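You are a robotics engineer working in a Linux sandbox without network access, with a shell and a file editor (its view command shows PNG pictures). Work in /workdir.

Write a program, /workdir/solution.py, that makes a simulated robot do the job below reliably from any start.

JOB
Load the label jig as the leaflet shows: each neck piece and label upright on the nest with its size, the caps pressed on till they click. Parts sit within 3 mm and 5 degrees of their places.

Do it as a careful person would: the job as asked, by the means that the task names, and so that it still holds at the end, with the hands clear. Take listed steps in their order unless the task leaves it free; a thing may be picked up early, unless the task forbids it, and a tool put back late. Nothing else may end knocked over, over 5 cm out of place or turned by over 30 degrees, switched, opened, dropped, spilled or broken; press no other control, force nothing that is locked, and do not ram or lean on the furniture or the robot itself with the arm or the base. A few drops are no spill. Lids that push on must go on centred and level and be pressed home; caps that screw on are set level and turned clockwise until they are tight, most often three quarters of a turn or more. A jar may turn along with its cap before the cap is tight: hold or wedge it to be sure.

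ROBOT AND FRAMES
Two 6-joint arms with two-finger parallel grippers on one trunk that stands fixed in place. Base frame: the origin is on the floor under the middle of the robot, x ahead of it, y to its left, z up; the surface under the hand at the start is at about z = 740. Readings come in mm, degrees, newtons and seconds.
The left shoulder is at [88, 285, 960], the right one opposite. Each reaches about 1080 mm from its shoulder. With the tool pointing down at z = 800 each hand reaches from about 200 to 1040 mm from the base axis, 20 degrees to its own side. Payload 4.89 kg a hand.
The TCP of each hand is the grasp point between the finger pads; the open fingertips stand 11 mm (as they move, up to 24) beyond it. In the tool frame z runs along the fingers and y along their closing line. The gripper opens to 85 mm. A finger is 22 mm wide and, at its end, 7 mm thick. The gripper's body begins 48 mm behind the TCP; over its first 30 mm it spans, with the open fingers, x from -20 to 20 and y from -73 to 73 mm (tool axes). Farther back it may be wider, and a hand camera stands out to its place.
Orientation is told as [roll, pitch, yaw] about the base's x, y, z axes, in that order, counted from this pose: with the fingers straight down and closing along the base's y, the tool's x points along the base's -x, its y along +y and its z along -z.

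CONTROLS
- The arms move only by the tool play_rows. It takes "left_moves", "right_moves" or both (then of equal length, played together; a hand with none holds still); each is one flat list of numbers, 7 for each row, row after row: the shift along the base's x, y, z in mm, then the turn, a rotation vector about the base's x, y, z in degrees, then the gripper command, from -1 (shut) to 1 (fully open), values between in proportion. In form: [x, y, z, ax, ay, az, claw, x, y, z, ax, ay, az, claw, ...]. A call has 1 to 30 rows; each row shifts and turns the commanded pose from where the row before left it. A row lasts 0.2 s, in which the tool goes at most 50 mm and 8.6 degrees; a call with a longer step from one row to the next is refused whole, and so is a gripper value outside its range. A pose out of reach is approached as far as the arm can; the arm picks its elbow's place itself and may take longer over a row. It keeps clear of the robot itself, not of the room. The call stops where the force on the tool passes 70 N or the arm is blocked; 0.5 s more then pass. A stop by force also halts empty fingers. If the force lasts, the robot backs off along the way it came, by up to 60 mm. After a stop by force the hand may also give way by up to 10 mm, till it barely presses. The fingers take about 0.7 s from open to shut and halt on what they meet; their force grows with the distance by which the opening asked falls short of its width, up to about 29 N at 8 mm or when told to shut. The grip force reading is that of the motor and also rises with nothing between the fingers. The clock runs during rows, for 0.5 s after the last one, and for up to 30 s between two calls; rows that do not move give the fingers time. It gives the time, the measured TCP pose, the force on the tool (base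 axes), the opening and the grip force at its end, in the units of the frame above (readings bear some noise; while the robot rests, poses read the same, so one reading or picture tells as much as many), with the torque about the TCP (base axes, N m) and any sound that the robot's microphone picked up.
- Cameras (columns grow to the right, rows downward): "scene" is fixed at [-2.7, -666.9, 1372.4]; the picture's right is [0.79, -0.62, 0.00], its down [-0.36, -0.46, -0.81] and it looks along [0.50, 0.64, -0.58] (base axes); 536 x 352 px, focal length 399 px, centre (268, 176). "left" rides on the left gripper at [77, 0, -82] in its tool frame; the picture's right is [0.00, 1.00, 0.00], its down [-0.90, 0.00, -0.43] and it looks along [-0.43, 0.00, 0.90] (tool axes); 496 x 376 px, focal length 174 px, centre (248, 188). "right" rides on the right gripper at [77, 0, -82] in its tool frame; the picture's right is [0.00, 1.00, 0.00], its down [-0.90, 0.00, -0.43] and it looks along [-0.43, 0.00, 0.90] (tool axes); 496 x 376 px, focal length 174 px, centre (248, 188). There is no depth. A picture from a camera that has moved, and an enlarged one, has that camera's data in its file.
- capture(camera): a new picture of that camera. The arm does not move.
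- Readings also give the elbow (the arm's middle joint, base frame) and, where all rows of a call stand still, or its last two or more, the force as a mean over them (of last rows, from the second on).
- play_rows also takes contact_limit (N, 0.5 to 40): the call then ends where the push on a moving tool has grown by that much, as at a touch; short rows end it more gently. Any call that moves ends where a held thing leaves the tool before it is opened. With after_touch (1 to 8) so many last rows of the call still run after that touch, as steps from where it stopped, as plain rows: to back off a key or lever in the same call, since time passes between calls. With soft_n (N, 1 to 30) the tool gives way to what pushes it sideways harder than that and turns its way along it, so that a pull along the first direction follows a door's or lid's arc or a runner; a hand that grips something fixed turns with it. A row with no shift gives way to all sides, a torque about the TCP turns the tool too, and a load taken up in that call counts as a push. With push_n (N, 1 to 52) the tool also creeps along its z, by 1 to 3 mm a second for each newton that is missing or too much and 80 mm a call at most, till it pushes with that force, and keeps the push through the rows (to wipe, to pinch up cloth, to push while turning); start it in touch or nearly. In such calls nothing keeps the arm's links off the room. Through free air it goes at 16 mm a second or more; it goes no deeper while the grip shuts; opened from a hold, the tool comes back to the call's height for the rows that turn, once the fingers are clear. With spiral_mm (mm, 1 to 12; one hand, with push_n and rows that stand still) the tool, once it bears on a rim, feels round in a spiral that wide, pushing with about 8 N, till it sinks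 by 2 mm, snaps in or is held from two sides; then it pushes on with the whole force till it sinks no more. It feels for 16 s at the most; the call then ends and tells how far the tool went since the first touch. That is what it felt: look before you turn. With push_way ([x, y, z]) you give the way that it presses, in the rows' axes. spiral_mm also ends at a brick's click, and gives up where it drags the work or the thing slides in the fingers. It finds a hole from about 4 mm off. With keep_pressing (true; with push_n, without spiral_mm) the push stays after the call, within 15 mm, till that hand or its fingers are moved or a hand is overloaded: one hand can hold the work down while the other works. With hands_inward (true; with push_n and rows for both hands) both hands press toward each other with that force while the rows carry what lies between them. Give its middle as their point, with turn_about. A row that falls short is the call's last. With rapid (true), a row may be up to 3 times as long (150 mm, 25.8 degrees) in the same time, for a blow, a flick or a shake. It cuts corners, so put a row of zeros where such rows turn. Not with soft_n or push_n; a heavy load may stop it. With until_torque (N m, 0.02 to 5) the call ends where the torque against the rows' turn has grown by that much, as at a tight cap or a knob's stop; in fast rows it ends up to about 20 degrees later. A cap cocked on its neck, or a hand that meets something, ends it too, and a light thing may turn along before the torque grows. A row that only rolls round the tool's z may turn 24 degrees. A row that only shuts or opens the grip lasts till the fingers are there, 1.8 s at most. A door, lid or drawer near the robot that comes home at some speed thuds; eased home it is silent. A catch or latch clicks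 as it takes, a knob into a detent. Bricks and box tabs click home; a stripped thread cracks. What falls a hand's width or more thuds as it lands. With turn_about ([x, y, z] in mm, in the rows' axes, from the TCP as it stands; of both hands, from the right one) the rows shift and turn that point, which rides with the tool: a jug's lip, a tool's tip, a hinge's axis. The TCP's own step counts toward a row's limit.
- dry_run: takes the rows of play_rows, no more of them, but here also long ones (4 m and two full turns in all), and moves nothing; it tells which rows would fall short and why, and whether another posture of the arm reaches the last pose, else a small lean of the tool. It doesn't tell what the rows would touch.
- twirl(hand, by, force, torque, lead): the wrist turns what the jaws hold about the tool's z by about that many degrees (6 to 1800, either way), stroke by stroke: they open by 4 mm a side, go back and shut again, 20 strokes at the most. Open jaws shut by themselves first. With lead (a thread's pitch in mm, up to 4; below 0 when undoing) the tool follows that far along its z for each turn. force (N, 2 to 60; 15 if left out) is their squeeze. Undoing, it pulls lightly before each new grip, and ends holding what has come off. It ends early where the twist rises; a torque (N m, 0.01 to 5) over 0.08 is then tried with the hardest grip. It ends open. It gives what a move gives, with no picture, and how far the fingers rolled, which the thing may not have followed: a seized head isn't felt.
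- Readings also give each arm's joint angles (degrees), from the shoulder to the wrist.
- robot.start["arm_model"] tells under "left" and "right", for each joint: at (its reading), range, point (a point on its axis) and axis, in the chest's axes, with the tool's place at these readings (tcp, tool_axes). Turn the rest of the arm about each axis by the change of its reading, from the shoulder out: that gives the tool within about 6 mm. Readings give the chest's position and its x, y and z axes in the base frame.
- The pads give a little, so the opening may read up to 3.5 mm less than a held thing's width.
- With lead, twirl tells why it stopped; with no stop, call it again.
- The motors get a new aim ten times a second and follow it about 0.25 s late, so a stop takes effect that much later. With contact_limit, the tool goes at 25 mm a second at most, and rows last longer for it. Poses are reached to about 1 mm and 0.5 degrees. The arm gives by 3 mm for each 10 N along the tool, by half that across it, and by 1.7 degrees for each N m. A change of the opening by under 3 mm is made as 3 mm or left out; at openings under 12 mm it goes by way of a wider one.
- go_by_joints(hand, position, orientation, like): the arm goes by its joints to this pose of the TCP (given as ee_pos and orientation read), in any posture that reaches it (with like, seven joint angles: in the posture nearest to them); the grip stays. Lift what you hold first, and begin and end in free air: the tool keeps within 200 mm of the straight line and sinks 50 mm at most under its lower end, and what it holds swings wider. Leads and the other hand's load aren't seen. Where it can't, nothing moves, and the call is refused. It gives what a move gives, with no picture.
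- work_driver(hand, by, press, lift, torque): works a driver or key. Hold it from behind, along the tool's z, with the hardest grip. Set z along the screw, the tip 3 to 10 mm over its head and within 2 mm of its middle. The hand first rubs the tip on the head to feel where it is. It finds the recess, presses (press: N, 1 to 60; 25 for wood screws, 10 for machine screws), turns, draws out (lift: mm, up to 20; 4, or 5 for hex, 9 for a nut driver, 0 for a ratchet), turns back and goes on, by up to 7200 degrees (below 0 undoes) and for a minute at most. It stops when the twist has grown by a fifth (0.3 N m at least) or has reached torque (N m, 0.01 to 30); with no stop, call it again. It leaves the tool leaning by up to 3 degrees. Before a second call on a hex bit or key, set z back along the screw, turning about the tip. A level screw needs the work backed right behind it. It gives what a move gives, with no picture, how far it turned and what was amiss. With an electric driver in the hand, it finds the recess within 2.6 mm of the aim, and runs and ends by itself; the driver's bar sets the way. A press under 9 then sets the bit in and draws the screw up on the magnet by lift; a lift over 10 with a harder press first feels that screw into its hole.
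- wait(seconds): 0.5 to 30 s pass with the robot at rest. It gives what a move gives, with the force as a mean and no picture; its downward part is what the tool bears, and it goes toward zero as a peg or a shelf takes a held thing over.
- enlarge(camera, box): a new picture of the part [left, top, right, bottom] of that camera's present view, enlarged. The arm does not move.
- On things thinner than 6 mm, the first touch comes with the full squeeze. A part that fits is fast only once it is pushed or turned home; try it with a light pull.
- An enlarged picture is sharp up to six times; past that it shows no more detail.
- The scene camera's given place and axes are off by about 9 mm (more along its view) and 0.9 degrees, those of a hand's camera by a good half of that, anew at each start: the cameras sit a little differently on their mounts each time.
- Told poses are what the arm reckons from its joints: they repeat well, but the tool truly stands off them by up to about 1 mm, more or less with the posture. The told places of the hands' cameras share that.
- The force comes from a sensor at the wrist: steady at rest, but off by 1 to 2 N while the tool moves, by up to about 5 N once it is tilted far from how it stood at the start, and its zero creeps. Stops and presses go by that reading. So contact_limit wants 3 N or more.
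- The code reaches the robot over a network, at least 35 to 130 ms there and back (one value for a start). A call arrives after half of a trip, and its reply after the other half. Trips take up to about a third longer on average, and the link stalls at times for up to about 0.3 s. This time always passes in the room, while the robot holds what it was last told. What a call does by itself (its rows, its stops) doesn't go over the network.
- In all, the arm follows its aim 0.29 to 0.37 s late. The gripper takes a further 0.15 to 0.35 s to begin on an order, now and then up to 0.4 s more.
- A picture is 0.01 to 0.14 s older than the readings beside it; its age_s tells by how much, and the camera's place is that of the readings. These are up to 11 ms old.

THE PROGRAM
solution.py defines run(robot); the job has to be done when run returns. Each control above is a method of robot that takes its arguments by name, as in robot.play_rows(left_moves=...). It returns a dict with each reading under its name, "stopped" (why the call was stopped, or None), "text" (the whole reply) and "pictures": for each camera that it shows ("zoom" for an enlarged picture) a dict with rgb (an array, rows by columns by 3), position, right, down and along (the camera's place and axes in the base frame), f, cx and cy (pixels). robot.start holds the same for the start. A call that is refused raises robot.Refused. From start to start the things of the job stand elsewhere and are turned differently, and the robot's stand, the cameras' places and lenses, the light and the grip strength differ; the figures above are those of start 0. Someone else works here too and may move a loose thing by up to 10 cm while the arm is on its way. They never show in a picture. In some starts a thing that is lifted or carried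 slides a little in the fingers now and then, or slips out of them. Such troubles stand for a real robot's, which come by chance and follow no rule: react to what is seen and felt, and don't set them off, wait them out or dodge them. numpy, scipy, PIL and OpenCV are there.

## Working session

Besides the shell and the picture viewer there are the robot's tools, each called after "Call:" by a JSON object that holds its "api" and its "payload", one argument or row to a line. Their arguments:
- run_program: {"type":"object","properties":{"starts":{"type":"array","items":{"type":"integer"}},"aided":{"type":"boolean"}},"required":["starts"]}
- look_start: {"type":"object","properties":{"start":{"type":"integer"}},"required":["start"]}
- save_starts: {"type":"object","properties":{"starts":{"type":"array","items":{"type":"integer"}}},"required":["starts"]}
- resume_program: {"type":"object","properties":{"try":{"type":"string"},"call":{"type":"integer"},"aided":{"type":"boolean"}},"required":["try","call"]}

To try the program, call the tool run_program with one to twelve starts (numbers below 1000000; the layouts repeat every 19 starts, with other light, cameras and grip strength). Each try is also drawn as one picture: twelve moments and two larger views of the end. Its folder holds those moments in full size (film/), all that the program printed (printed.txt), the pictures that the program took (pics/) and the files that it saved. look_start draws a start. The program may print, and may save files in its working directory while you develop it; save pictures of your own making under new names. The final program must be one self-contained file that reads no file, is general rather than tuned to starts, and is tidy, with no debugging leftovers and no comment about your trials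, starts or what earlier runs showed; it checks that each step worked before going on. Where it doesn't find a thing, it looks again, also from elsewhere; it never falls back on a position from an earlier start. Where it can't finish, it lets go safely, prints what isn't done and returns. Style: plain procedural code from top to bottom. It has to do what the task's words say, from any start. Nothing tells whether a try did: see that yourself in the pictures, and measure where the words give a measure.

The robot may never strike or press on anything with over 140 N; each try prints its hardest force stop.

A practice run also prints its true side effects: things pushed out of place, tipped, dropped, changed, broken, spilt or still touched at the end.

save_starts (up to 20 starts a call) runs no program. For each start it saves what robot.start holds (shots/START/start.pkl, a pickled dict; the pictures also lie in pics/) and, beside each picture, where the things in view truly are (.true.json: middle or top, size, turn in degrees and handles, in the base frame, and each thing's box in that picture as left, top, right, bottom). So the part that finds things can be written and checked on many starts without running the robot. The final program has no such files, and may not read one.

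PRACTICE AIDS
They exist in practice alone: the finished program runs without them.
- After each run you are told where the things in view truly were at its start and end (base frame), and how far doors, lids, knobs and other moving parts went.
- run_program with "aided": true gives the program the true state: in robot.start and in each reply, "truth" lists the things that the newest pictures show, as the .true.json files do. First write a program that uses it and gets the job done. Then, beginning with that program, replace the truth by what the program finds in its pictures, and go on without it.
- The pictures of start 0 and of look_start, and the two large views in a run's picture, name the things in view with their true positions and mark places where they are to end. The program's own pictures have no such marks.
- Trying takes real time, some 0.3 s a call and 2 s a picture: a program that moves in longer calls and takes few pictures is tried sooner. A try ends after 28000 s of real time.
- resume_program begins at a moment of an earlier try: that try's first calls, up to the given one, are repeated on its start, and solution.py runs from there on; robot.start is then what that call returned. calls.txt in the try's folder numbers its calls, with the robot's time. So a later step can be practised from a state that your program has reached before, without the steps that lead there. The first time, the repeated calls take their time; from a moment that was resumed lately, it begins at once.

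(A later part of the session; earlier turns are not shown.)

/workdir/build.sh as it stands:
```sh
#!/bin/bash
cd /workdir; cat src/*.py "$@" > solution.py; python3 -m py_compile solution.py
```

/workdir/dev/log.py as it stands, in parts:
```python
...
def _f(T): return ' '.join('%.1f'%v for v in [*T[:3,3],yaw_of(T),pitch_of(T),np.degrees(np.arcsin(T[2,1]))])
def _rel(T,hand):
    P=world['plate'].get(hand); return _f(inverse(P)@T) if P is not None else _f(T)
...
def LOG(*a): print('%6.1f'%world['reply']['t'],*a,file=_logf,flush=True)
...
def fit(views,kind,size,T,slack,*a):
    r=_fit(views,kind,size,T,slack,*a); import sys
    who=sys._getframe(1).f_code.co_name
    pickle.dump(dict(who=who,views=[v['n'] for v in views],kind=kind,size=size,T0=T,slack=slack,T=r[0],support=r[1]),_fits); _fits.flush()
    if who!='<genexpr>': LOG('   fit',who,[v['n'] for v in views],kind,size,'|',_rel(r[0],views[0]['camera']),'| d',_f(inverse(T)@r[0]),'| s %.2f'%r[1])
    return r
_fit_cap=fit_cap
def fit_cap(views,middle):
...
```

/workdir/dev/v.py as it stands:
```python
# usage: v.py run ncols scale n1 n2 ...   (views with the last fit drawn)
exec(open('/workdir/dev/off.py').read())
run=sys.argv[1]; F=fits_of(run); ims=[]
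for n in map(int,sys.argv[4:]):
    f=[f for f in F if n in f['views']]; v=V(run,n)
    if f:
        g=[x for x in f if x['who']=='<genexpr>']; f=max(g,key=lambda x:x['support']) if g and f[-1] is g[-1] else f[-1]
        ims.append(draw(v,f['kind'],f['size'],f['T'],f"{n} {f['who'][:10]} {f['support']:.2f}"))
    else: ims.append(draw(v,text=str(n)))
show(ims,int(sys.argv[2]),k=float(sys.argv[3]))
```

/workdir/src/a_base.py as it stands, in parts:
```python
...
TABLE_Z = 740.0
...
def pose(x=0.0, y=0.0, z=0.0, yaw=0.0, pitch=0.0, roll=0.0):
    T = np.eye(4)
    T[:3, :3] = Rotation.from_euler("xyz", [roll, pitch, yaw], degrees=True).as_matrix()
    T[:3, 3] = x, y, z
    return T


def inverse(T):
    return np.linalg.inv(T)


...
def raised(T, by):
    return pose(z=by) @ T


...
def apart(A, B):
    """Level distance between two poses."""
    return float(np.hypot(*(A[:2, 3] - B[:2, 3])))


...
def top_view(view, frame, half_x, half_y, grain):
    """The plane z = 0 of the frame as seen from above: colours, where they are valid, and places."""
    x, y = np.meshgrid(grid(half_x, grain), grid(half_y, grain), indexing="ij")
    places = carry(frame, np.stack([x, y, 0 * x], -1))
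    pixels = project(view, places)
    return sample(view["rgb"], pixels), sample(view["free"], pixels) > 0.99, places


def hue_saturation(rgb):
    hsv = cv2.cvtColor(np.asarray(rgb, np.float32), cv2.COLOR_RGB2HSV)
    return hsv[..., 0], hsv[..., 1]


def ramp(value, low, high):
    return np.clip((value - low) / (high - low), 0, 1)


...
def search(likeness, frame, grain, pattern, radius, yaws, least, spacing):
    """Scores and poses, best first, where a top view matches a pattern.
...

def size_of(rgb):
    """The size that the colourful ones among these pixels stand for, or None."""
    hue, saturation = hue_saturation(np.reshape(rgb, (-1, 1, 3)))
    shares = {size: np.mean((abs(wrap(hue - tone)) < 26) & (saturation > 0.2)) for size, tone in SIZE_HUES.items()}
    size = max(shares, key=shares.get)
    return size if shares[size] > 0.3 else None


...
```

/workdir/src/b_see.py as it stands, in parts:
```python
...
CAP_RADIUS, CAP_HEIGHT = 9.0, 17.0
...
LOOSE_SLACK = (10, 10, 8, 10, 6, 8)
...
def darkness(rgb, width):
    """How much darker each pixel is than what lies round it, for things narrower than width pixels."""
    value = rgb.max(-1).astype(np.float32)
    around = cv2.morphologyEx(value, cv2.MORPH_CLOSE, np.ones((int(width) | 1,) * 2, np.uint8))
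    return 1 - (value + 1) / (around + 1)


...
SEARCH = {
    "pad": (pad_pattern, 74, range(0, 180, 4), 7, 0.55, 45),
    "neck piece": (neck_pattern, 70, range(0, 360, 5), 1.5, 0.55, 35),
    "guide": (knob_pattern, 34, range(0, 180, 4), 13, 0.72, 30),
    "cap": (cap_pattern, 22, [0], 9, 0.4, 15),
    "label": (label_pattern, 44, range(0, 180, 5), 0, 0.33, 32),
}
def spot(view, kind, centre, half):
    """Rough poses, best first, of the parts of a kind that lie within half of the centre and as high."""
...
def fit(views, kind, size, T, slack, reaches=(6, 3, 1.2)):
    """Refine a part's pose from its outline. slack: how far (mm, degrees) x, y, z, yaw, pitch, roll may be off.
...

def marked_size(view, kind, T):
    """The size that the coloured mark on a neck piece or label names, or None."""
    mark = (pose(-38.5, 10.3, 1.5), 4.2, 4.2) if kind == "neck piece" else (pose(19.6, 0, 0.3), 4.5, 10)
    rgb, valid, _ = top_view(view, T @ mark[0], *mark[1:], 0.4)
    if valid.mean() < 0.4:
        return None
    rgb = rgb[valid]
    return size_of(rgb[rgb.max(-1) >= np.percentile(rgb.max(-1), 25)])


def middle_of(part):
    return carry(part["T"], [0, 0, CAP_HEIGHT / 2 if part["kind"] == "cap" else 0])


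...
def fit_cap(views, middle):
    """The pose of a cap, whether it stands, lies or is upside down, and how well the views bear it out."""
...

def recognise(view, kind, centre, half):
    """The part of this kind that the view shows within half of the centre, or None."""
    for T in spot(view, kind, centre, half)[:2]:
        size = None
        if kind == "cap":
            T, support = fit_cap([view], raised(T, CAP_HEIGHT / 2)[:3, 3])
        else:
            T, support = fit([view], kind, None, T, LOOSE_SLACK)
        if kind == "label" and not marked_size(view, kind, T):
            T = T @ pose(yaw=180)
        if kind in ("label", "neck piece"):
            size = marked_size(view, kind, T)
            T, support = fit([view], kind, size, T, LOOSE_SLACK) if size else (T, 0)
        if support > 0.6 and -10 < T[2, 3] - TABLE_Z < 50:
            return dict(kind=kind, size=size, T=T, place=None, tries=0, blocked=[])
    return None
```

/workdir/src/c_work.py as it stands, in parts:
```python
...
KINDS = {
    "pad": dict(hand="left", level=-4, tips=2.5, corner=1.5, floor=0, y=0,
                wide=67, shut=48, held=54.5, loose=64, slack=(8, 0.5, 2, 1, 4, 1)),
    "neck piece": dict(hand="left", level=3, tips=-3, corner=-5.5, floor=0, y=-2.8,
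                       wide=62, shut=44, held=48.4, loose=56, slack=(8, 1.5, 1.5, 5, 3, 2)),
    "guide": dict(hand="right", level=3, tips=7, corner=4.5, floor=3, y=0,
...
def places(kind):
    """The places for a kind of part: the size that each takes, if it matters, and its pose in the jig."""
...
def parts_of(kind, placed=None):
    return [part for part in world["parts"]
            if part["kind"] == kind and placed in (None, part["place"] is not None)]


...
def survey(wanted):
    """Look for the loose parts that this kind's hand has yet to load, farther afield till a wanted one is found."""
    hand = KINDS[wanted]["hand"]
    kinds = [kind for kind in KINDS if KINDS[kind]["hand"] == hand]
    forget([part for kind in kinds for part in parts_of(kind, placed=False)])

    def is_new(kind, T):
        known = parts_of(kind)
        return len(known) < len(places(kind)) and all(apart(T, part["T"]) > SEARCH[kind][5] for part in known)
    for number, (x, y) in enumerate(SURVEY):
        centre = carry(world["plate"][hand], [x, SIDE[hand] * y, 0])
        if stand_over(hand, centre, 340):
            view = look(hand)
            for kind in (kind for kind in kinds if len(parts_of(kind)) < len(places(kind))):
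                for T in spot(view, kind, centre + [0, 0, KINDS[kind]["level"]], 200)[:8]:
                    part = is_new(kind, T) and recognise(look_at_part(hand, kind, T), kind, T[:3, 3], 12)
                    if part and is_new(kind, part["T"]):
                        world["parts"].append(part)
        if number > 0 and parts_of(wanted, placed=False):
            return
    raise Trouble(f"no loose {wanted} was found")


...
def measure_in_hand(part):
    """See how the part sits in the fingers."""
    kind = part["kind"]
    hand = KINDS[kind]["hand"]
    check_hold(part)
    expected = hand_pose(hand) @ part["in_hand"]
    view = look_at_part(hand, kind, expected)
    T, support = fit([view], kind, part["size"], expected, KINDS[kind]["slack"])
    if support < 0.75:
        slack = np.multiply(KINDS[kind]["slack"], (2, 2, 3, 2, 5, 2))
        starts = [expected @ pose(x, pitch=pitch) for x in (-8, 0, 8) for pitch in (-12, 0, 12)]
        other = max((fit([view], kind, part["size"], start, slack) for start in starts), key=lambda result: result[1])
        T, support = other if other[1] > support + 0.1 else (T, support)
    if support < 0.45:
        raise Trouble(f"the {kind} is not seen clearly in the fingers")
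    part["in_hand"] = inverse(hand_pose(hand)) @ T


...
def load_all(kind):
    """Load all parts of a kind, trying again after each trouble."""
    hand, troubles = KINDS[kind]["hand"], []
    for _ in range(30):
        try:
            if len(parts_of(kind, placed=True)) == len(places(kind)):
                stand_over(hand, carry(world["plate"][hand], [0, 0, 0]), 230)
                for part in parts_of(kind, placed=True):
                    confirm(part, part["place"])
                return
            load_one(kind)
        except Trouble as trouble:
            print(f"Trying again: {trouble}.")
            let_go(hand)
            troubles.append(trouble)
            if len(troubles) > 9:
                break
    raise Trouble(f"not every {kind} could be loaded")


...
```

```bash
cd /workdir && python3 - <<'E'
import re
s=open('src/b_see.py').read()
s=re.sub(r'        alike = ramp\(darkness\(rgb, 7 / grain\).*\n','''        contrast = np.interp(np.linalg.norm(view["T"][:3, 3] - centre) / view["f"], [0.4, 1], [0.45, 0.2])
        alike = ramp(darkness(rgb, 5 / grain), contrast / 5, contrast) * valid
''',s)
s=s.replace('range(0, 180, 5), 0, 0.33, 32)','range(0, 180, 5), 0, 0.25, 32)')
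a=s.index('def marked_size'); b=s.index('def middle_of')
s=s[:a]+'''def best_fit(views, kind, size, starts, slack):
    """The best of the fits from these poses; a good one ends the search."""
    best = starts[0], 0.0
    for start in starts:
        T, support = fit(views, kind, size, start, slack)
        if support > best[1] + 0.03:
            best = T, support
        if support > 0.85:
            break
    return best


def marked_size(view, kind, T):
    """The size that the coloured mark on a neck piece or label names, or None."""
    mark = (pose(-38.5, 10.3, 1.5), 5.5, 5.5) if kind == "neck piece" else (pose(19.6, 0, 0.3), 4.5, 10)
    rgb, valid, _ = top_view(view, T @ mark[0], *mark[1:], 0.4)
    if valid.mean() < 0.4:
        return None
    rgb = rgb[valid]
    if kind == "label":
        return size_of(rgb[rgb.max(-1) >= np.percentile(rgb.max(-1), 25)])
    cloth = np.median(hue_saturation(top_view(view, T @ pose(0, -5, 1.5), 20, 10, 1)[0])[1])
    return size_of(rgb, 1.25 * cloth)


'''+s[b:]
a=s.index('def recognise')
s=s[:a]+'''def recognise(view, kind, centre, half):
    """The part of this kind that the view shows within half of the centre, or None."""
    for T in spot(view, kind, centre, half)[:2]:
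        size = None
        if kind == "cap":
            T, support = fit_cap([view], raised(T, CAP_HEIGHT / 2)[:3, 3])
        elif kind == "guide":
            T, support = best_fit([view], kind, None, [T @ pose(yaw=yaw) for yaw in (0, -4, 4, -8, 8)], LOOSE_SLACK)
        elif kind == "pad":
            T, support = fit([view], kind, None, T, LOOSE_SLACK)
        else:
            starts = [T @ pose(*shift) for shift in ((0, 0), (4, 0), (-4, 0), (0, 4), (0, -4))]
            T, _ = best_fit([view], kind, None, starts, (10, 10, 1, 10, 1, 1))
            if kind == "label" and not marked_size(view, kind, T):
                T = T @ pose(yaw=180)
            size = marked_size(view, kind, T)
            T, support = fit([view], kind, size, T, LOOSE_SLACK) if size else (T, 0)
        if support > 0.65 and -10 < T[2, 3] - TABLE_Z < 50:
            return dict(kind=kind, size=size, T=T, place=None, tries=0, blocked=[])
    return None


'''
open('src/b_see.py','w').write(s)

s=open('src/a_base.py').read()
s=s.replace('def size_of(rgb):','def size_of(rgb, least=0.2):').replace('(saturation > 0.2)) for size','(saturation > least)) for size').replace('shares[size] > 0.3','shares[size] > 0.25')
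open('src/a_base.py','w').write(s)

s=open('src/c_work.py').read()
s=s.replace('''    """Look for the loose parts that this kind's hand has yet to load, farther afield till a wanted one is found."""
    hand = KINDS[wanted]["hand"]
    kinds = [kind for kind in KINDS if KINDS[kind]["hand"] == hand]
''','''    """Look for the loose parts of a kind and for their neighbours, farther afield till a wanted one is found."""
    hand = KINDS[wanted]["hand"]
    kinds = [wanted] + {"pad": ["neck piece"], "cap": ["label"]}.get(wanted, [])
''')
s=s.replace('''        known = parts_of(kind)
        return len(known) < len(places(kind)) and all(apart(T, part["T"]) > SEARCH[kind][5] for part in known)''','''        known = parts_of(kind) + (parts_of("guide") if kind == "cap" else [])
        return len(parts_of(kind)) < len(places(kind)) and all(apart(T, part["T"]) > SEARCH[kind][5] for part in known)''')
s=s.replace('''        starts = [expected @ pose(x, pitch=pitch) for x in (-8, 0, 8) for pitch in (-12, 0, 12)]
        other = max((fit([view], kind, part["size"], start, slack) for start in starts), key=lambda result: result[1])
''','''        starts = [expected @ pose(x, pitch=pitch) for x in (0, -8, 8) for pitch in (0, -12, 12)]
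        other = best_fit([view], kind, part["size"], starts, slack)
''')
s=s.replace('''            troubles.append(trouble)
            if len(troubles) > 9:''','''            troubles.append(str(trouble))
            if len(troubles) > 9 or troubles.count(f"no loose {kind} was found") > 1:''')
open('src/c_work.py','w').write(s)
s=open('dev/log.py').read()
s=s.replace("if who!='<genexpr>':","if who not in('<genexpr>','best_fit'):")
s=s.replace("_fit_cap=fit_cap","""_best_fit=best_fit
def best_fit(views,kind,size,starts,slack):
    r=_best_fit(views,kind,size,starts,slack); LOG('   best',[v['n'] for v in views],kind,size,'|',_rel(r[0],views[0]['camera']),'| d',_f(inverse(starts[0])@r[0]),'| s %.2f'%r[1]); return r
_fit_cap=fit_cap""")
open('dev/log.py','w').write(s)
s=open('dev/v.py').read()
s=s.replace("x['who']=='<genexpr>'","x['who'] in('<genexpr>','best_fit')")
open('dev/v.py','w').write(s)
E
./build.sh dev/log.py
```

```text
(no output)
```

Call:
{"api": "run_program", "payload": {
  "starts": [1,15]
}}

```text
start 1: the program ran to its end; ended at 338 s after 356 calls; force stops 0; side effects: none; picture: runs/017_start1/film.png
truly, at the start (base frame, mm): label jig plate middle [545.0, -150.0, 757.0], turned -90.0 degrees; silicone pad middle [468.0, 214.0, 752.0], turned -90.0 degrees; small neck piece middle [635.0, 77.0, 756.0], turned -90.0 degrees; small neck label middle [485.0, -347.0, 755.0], turned -90.0 degrees; silicone pad middle [468.0, 76.0, 752.0], turned -90.0 degrees; medium neck piece middle [552.0, 77.0, 756.0], turned -90.0 degrees; medium neck label middle [625.0, -347.0, 755.0], turned -90.0 degrees; silicone pad middle [361.0, 249.0, 752.0], turned -87.0 degrees; large neck piece middle [635.0, 213.0, 756.0], turned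 -90.0 degrees; large neck label middle [415.0, -347.0, 755.0], turned -90.0 degrees; silicone pad middle [380.0, 27.0, 752.0], turned 114.0 degrees; extra large neck piece middle [552.0, 213.0, 756.0], turned -90.0 degrees; extra large neck label middle [555.0, -347.0, 755.0], turned -90.0 degrees; window guide middle [502.0, -464.0, 765.0], turned 177.0 degrees; window guide middle [510.0, -550.0, 765.0], turned 0.0 degrees; clamp cap middle [607.0, -411.0, 756.0], turned -18.0 degrees
truly, at the end (base frame, mm): label jig plate middle [545.0, -150.0, 757.0], turned -90.0 degrees; silicone pad middle [507.0, -89.0, 756.0], turned -90.0 degrees; small neck piece middle [597.0, -90.0, 761.0], turned -91.0 degrees; small neck label middle [485.0, -347.0, 755.0], turned -90.0 degrees; silicone pad middle [597.0, -90.0, 756.0], turned -90.0 degrees; medium neck piece middle [597.0, -210.0, 761.0], turned -90.0 degrees; medium neck label middle [625.0, -347.0, 755.0], turned -90.0 degrees; silicone pad middle [507.0, -209.0, 756.0], turned -90.0 degrees; large neck piece middle [507.0, -91.0, 761.0], turned -90.0 degrees; large neck label middle [415.0, -347.0, 755.0], turned -90.0 degrees; silicone pad middle [597.0, -209.0, 756.0], turned 90.0 degrees; extra large neck piece middle [507.0, -210.0, 761.0], turned -91.0 degrees; extra large neck label middle [555.0, -347.0, 755.0], turned -90.0 degrees; window guide middle [502.0, -464.0, 765.0], turned 177.0 degrees; window guide middle [510.0, -550.0, 765.0], turned 0.0 degrees; clamp cap middle [607.0, -411.0, 756.0], turned -18.0 degrees
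Trying again: no loose guide was found.
Trying again: no loose guide was found.
Stopped: not every guide could be loaded.

start 15: the program ran to its end; ended at 450 s after 536 calls; force stops 1, the hardest at 108 N; side effects: none; picture: runs/017_start15/film.png
truly, at the start (base frame, mm): label jig plate middle [445.0, 0.0, 757.0], turned -90.0 degrees; silicone pad middle [368.0, 364.0, 752.0], turned -90.0 degrees; small neck piece middle [535.0, 227.0, 756.0], turned -90.0 degrees; small neck label middle [385.0, -197.0, 755.0], turned -90.0 degrees; silicone pad middle [368.0, 226.0, 752.0], turned -90.0 degrees; medium neck piece middle [452.0, 227.0, 756.0], turned -90.0 degrees; medium neck label middle [525.0, -197.0, 755.0], turned -90.0 degrees; silicone pad middle [249.0, 378.0, 752.0], turned 65.0 degrees; large neck piece middle [535.0, 363.0, 756.0], turned -90.0 degrees; large neck label middle [315.0, -197.0, 755.0], turned -90.0 degrees; silicone pad middle [255.0, 244.0, 752.0], turned 135.0 degrees; extra large neck piece middle [452.0, 363.0, 756.0], turned -90.0 degrees; extra large neck label middle [455.0, -197.0, 755.0], turned -90.0 degrees; window guide middle [410.0, -325.0, 765.0], turned 0.0 degrees; window guide middle [410.0, -400.0, 765.0], turned 0.0 degrees; clamp cap middle [596.0, -268.0, 749.0], turned 93.0 degrees
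truly, at the end (base frame, mm): label jig plate middle [445.0, 0.0, 757.0], turned -90.0 degrees; silicone pad middle [407.0, 60.0, 756.0], turned -90.0 degrees; small neck piece middle [497.0, 61.0, 761.0], turned -90.0 degrees; small neck label middle [385.0, -197.0, 755.0], turned -90.0 degrees; silicone pad middle [497.0, 59.0, 756.0], turned -90.0 degrees; medium neck piece middle [497.0, -60.0, 761.0], turned -90.0 degrees; medium neck label middle [525.0, -197.0, 755.0], turned -90.0 degrees; silicone pad middle [407.0, -60.0, 756.0], turned 90.0 degrees; large neck piece middle [407.0, 61.0, 761.0], turned -90.0 degrees; large neck label middle [315.0, -197.0, 755.0], turned -90.0 degrees; silicone pad middle [497.0, -60.0, 756.0], turned 90.0 degrees; extra large neck piece middle [407.0, -61.0, 761.0], turned -90.0 degrees; extra large neck label middle [455.0, -197.0, 755.0], turned -90.0 degrees; window guide middle [410.0, -325.0, 765.0], turned 0.0 degrees; window guide middle [410.0, -400.0, 765.0], turned 0.0 degrees; clamp cap middle [596.0, -268.0, 749.0], turned 93.0 degrees
Trying again: the pad does not sit true.
Trying again: a guide is not where it was.
Trying again: a guide is not where it was.
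Trying again: a guide is not where it was.
Trying again: a guide is not where it was.
Trying again: the right hand stopped on its way (stopped in row 4 (left hand): the force on the tool passed its limit at 108 N (the readings are from after the stop) (hand on the other arm); the commanded pose is now the measured one).
Trying again: a guide is not where it was.
Trying again: no loose guide was found.
Trying again: no loose guide was found.
Stopped: not every guide could be loaded.
```

```bash
cd /workdir; grep -n "guide" runs/017_start1/log.txt | head -8 | cut -c1-150; grep -n "guide" runs/017_start15/log.txt | head -12 | cut -c1-150; grep -B12 -A22 "not sit true" runs/017_start15/log.txt | cut -c1-160; grep -B3 "passed its" runs/017_start15/log.txt | cut -c1-300
```

```text
134: 271.8 survey guide call 243
135: 273.5    best [75] guide None | -35.0 -400.0 3.0 176.0 -0.0 0.0 | d 0.0 0.0 0.0 0.0 -0.0 0.0 | s 0.00
136: 273.5    best [76] guide None | -44.0 -314.0 3.0 0.0 -0.0 0.0 | d 0.0 0.0 0.0 0.0 -0.0 0.0 | s 0.00
137: 273.5    best [77] guide None | -254.0 -199.1 3.0 28.0 -0.0 0.0 | d 0.0 0.0 0.0 -0.0 -0.0 0.0 | s 0.00
138: 273.5    best [78] guide None | 5.0 -453.0 2.7 85.2 -0.9 1.4 | d 2.6 -2.4 -0.3 9.2 -0.9 1.4 | s 0.06
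139: 276.9    best [81] guide None | -35.0 -400.1 1.6 -0.2 0.6 0.0 | d -0.0 -0.0 -1.4 -4.2 0.6 0.0 | s 0.36
140: 276.9    best [82] guide None | -42.8 -313.9 2.3 -2.6 -0.5 -0.3 | d 0.2 0.2 -0.7 -2.6 -0.5 -0.3 | s 0.24
141: 276.9    best [84] guide None | 14.1 -516.0 3.0 88.0 -0.0 0.0 | d 0.0 0.0 0.0 -0.0 -0.0 0.0 | s 0.00
152: 309.1 survey guide call 280
153: 310.8    best [81] guide None | -36.3 -400.3 3.0 171.8 -0.0 0.0 | d 0.0 0.0 0.0 -0.0 -0.0 0.0 | s 0.00
154: 310.8    best [82] guide None | -34.1 -325.3 3.0 -0.2 -0.0 0.0 | d 0.0 0.0 0.0 0.0 -0.0 0.0 | s 0.00
155: 310.8    best [83] guide None | 3.6 -456.0 3.3 84.5 0.1 0.5 | d 1.0 -2.0 0.3 8.7 0.1 0.5 | s 0.05
156: 310.8    best [84] guide None | -226.6 -187.7 3.0 115.8 -0.0 0.0 | d 0.0 0.0 0.0 0.0 -0.0 0.0 | s 0.00
157: 314.1    best [87] guide None | -35.6 -401.0 2.9 0.1 -0.5 0.0 | d 0.7 -0.3 -0.1 -7.7 -0.5 0.0 | s 0.66
158: 314.1    best [88] guide None | -35.7 -326.2 2.1 0.1 -0.9 -0.8 | d 0.4 0.6 -0.9 0.3 -0.9 -0.8 | s 0.58
159: 314.1 take ('guide', None) call 298
160: 317.9    fit look_again [92] guide None | -36.0 -400.5 1.2 -0.2 2.8 1.1 | d -0.4 0.5 -1.7 -0.4 3.3 1.1 | s 0.53
161: 317.9    best [93] guide None | -35.9 -400.5 2.7 -0.0 -0.1 -0.4 | d -2.3 -0.6 -0.2 0.2 -0.1 -0.4 | s 0.47
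162: 317.9 TROUBLE take a guide is not where it was
164: 319.5 survey guide call 304
 157.6    gap 48 54.4 14.9
 158.9 put ('pad', None) 3 call 154
 166.6    sticker 46 0 [0. 0.]
 166.6    sticker 46 1 [0.3 0. ]
 166.6    sticker 46 2 [0.1 0.4]
 166.6    sticker 46 3 [0.3 0. ]
 170.6    fit measure_in_hand [47] pad None | -39.0 -62.0 27.4 89.7 -2.5 0.6 | d -2.1 0.5 -2.6 -0.2 -2.5 0.5 | s 0.67
 170.6    best [47] pad None | -39.1 -61.9 26.6 89.8 -1.3 0.7 | d -2.0 0.5 -3.4 -0.1 -1.3 0.5 | s 0.67
 174.4    lower -37.6 -45.3 25.8 90.4 46.3 0.2 -> -0.1 err 0.0 -0.1 -0.2 0.0 0.1 -0.2 [-0.5, 0.1, 0.5] [-0.12, -0.1, 0.08] stopped in row 15 (left hand):
 176.0    gap 64 64.8 0.1
 177.3 confirm ('pad', None) 3 call 167
 177.3    fit confirm [48] pad None | -37.6 -57.2 1.4 -89.9 1.1 0.1 | d -2.8 0.4 1.4 0.1 1.1 0.1 | s 0.89
 177.3 TROUBLE confirm the pad does not sit true
 177.3 let_go left call 168
 178.7 take ('pad', None) call 169
 181.2    fit look_again [49] pad None | -37.7 -57.3 2.1 -90.0 2.9 0.2 | d 0.1 -0.1 0.7 -0.1 1.9 0.1 | s 0.82
 184.7    lower -37.7 -57.3 22.8 90.0 -0.0 0.0 -> 0.3 err -0.9 -0.5 0.3 -0.1 0.1 0.0 [-0.6, 0.1, -0.2] [-0.01, -0.11, 0.01] 
 187.0    gap 48 54.4 15.3
 188.4 put ('pad', None) 3 call 176
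 193.8    sticker 51 0 [-1.7  2.7]
 193.8    sticker 51 1 [-1.9 -3.5]
 193.8    sticker 51 2 [-0.  -0.3]
 193.8    sticker 51 3 [-0. -0.]
 197.7    fit measure_in_hand [52] pad None | -38.1 -60.2 29.0 -90.3 -0.4 0.1 | d -0.4 0.1 -0.8 -0.1 -0.3 -0.0 | s 0.65
 197.7    best [52] pad None | -38.0 -60.2 28.7 -90.3 -1.0 0.0 | d -0.4 0.2 -1.2 -0.1 -0.9 -0.1 | s 0.65
 201.7    lower -37.7 -60.1 24.2 90.0 2.8 0.2 -> -2.7 err 0.4 -0.1 -2.6 0.0 0.0 -0.1 [-1.0, 0.1, -0.7] [-0.02, -0.17, 0.01] 
 203.4    gap 64 63.6 0.0
 204.8 confirm ('pad', None) 3 call 189
 204.8    fit confirm [53] pad None | -37.5 -59.6 -0.4 -90.0 -0.3 0.1 | d -0.4 0.5 -0.4 0.0 -0.3 0.1 | s 0.84
 208.5 confirm ('pad', None) 3 call 193
 208.5    fit confirm [54] pad None | -37.6 -60.6 -0.0 -90.0 0.1 0.7 | d 0.6 0.4 -0.0 0.0 0.1 0.7 | s 0.96
 208.5 confirm ('pad', None) 1 call 194
 208.5    fit confirm [55] pad None | 51.4 -60.7 0.2 -90.0 -0.2 -0.1 | d 0.7 -0.6 0.2 -0.0 -0.2 -0.1 | s 0.76
 208.5 confirm ('pad', None) 0 call 195
 208.5    fit confirm [56] pad None | 51.5 58.1 0.8 -89.6 1.5 -0.8 | d 1.9 -0.5 0.8 0.4 1.5 -0.8 | s 0.73
 362.3    best [139] guide None | 14.0 -526.9 3.0 79.8 -0.0 0.0 | d 0.0 0.0 0.0 -0.0 -0.0 0.0 | s 0.00
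 362.3    best [141] guide None | -36.1 -401.1 2.8 -0.2 -0.7 -0.4 | d -0.5 3.7 -0.2 0.0 -0.7 -0.4 | s 0.43
 362.3    best [142] guide None | 65.2 -469.1 3.0 3.8 -0.0 0.0 | d 0.0 0.0 0.0 -0.0 -0.0 0.0 | s 0.00
 370.8    play {} stopped in row 4 (left hand): the force on the tool passed its limit at 108 N (the readings are from after the stop) (hand on the other arm); the commanded pose is now the measured one [] [480.7, 252.8, 1008.0] [5.6, -0.9, -2.0]
 370.8 TROUBLE survey the right hand stopped on its way (stopped in row 4 (left hand): the force on the tool passed its limit at 108 N (the readings are from after the stop) (hand on the other arm); the commanded pose is now the measured one)
```

```bash
cd /workdir && wc -l src/*.py dev/*.py && cat build.sh
```

```text
  501 src/a_base.py
  278 src/b_see.py
  448 src/c_work.py
   47 dev/cal0.py
   46 dev/d1.py
   21 dev/d2.py
   34 dev/d3.py
   21 dev/e1.py
   30 dev/geo.py
   41 dev/lib0.py
   38 dev/lib1.py
   62 dev/log.py
   27 dev/off.py
    7 dev/reach.py
   22 dev/t1.py
   16 dev/t2.py
   10 dev/v.py
 1649 total
#!/bin/bash
cd /workdir; cat src/*.py "$@" > solution.py; python3 -m py_compile solution.py
```

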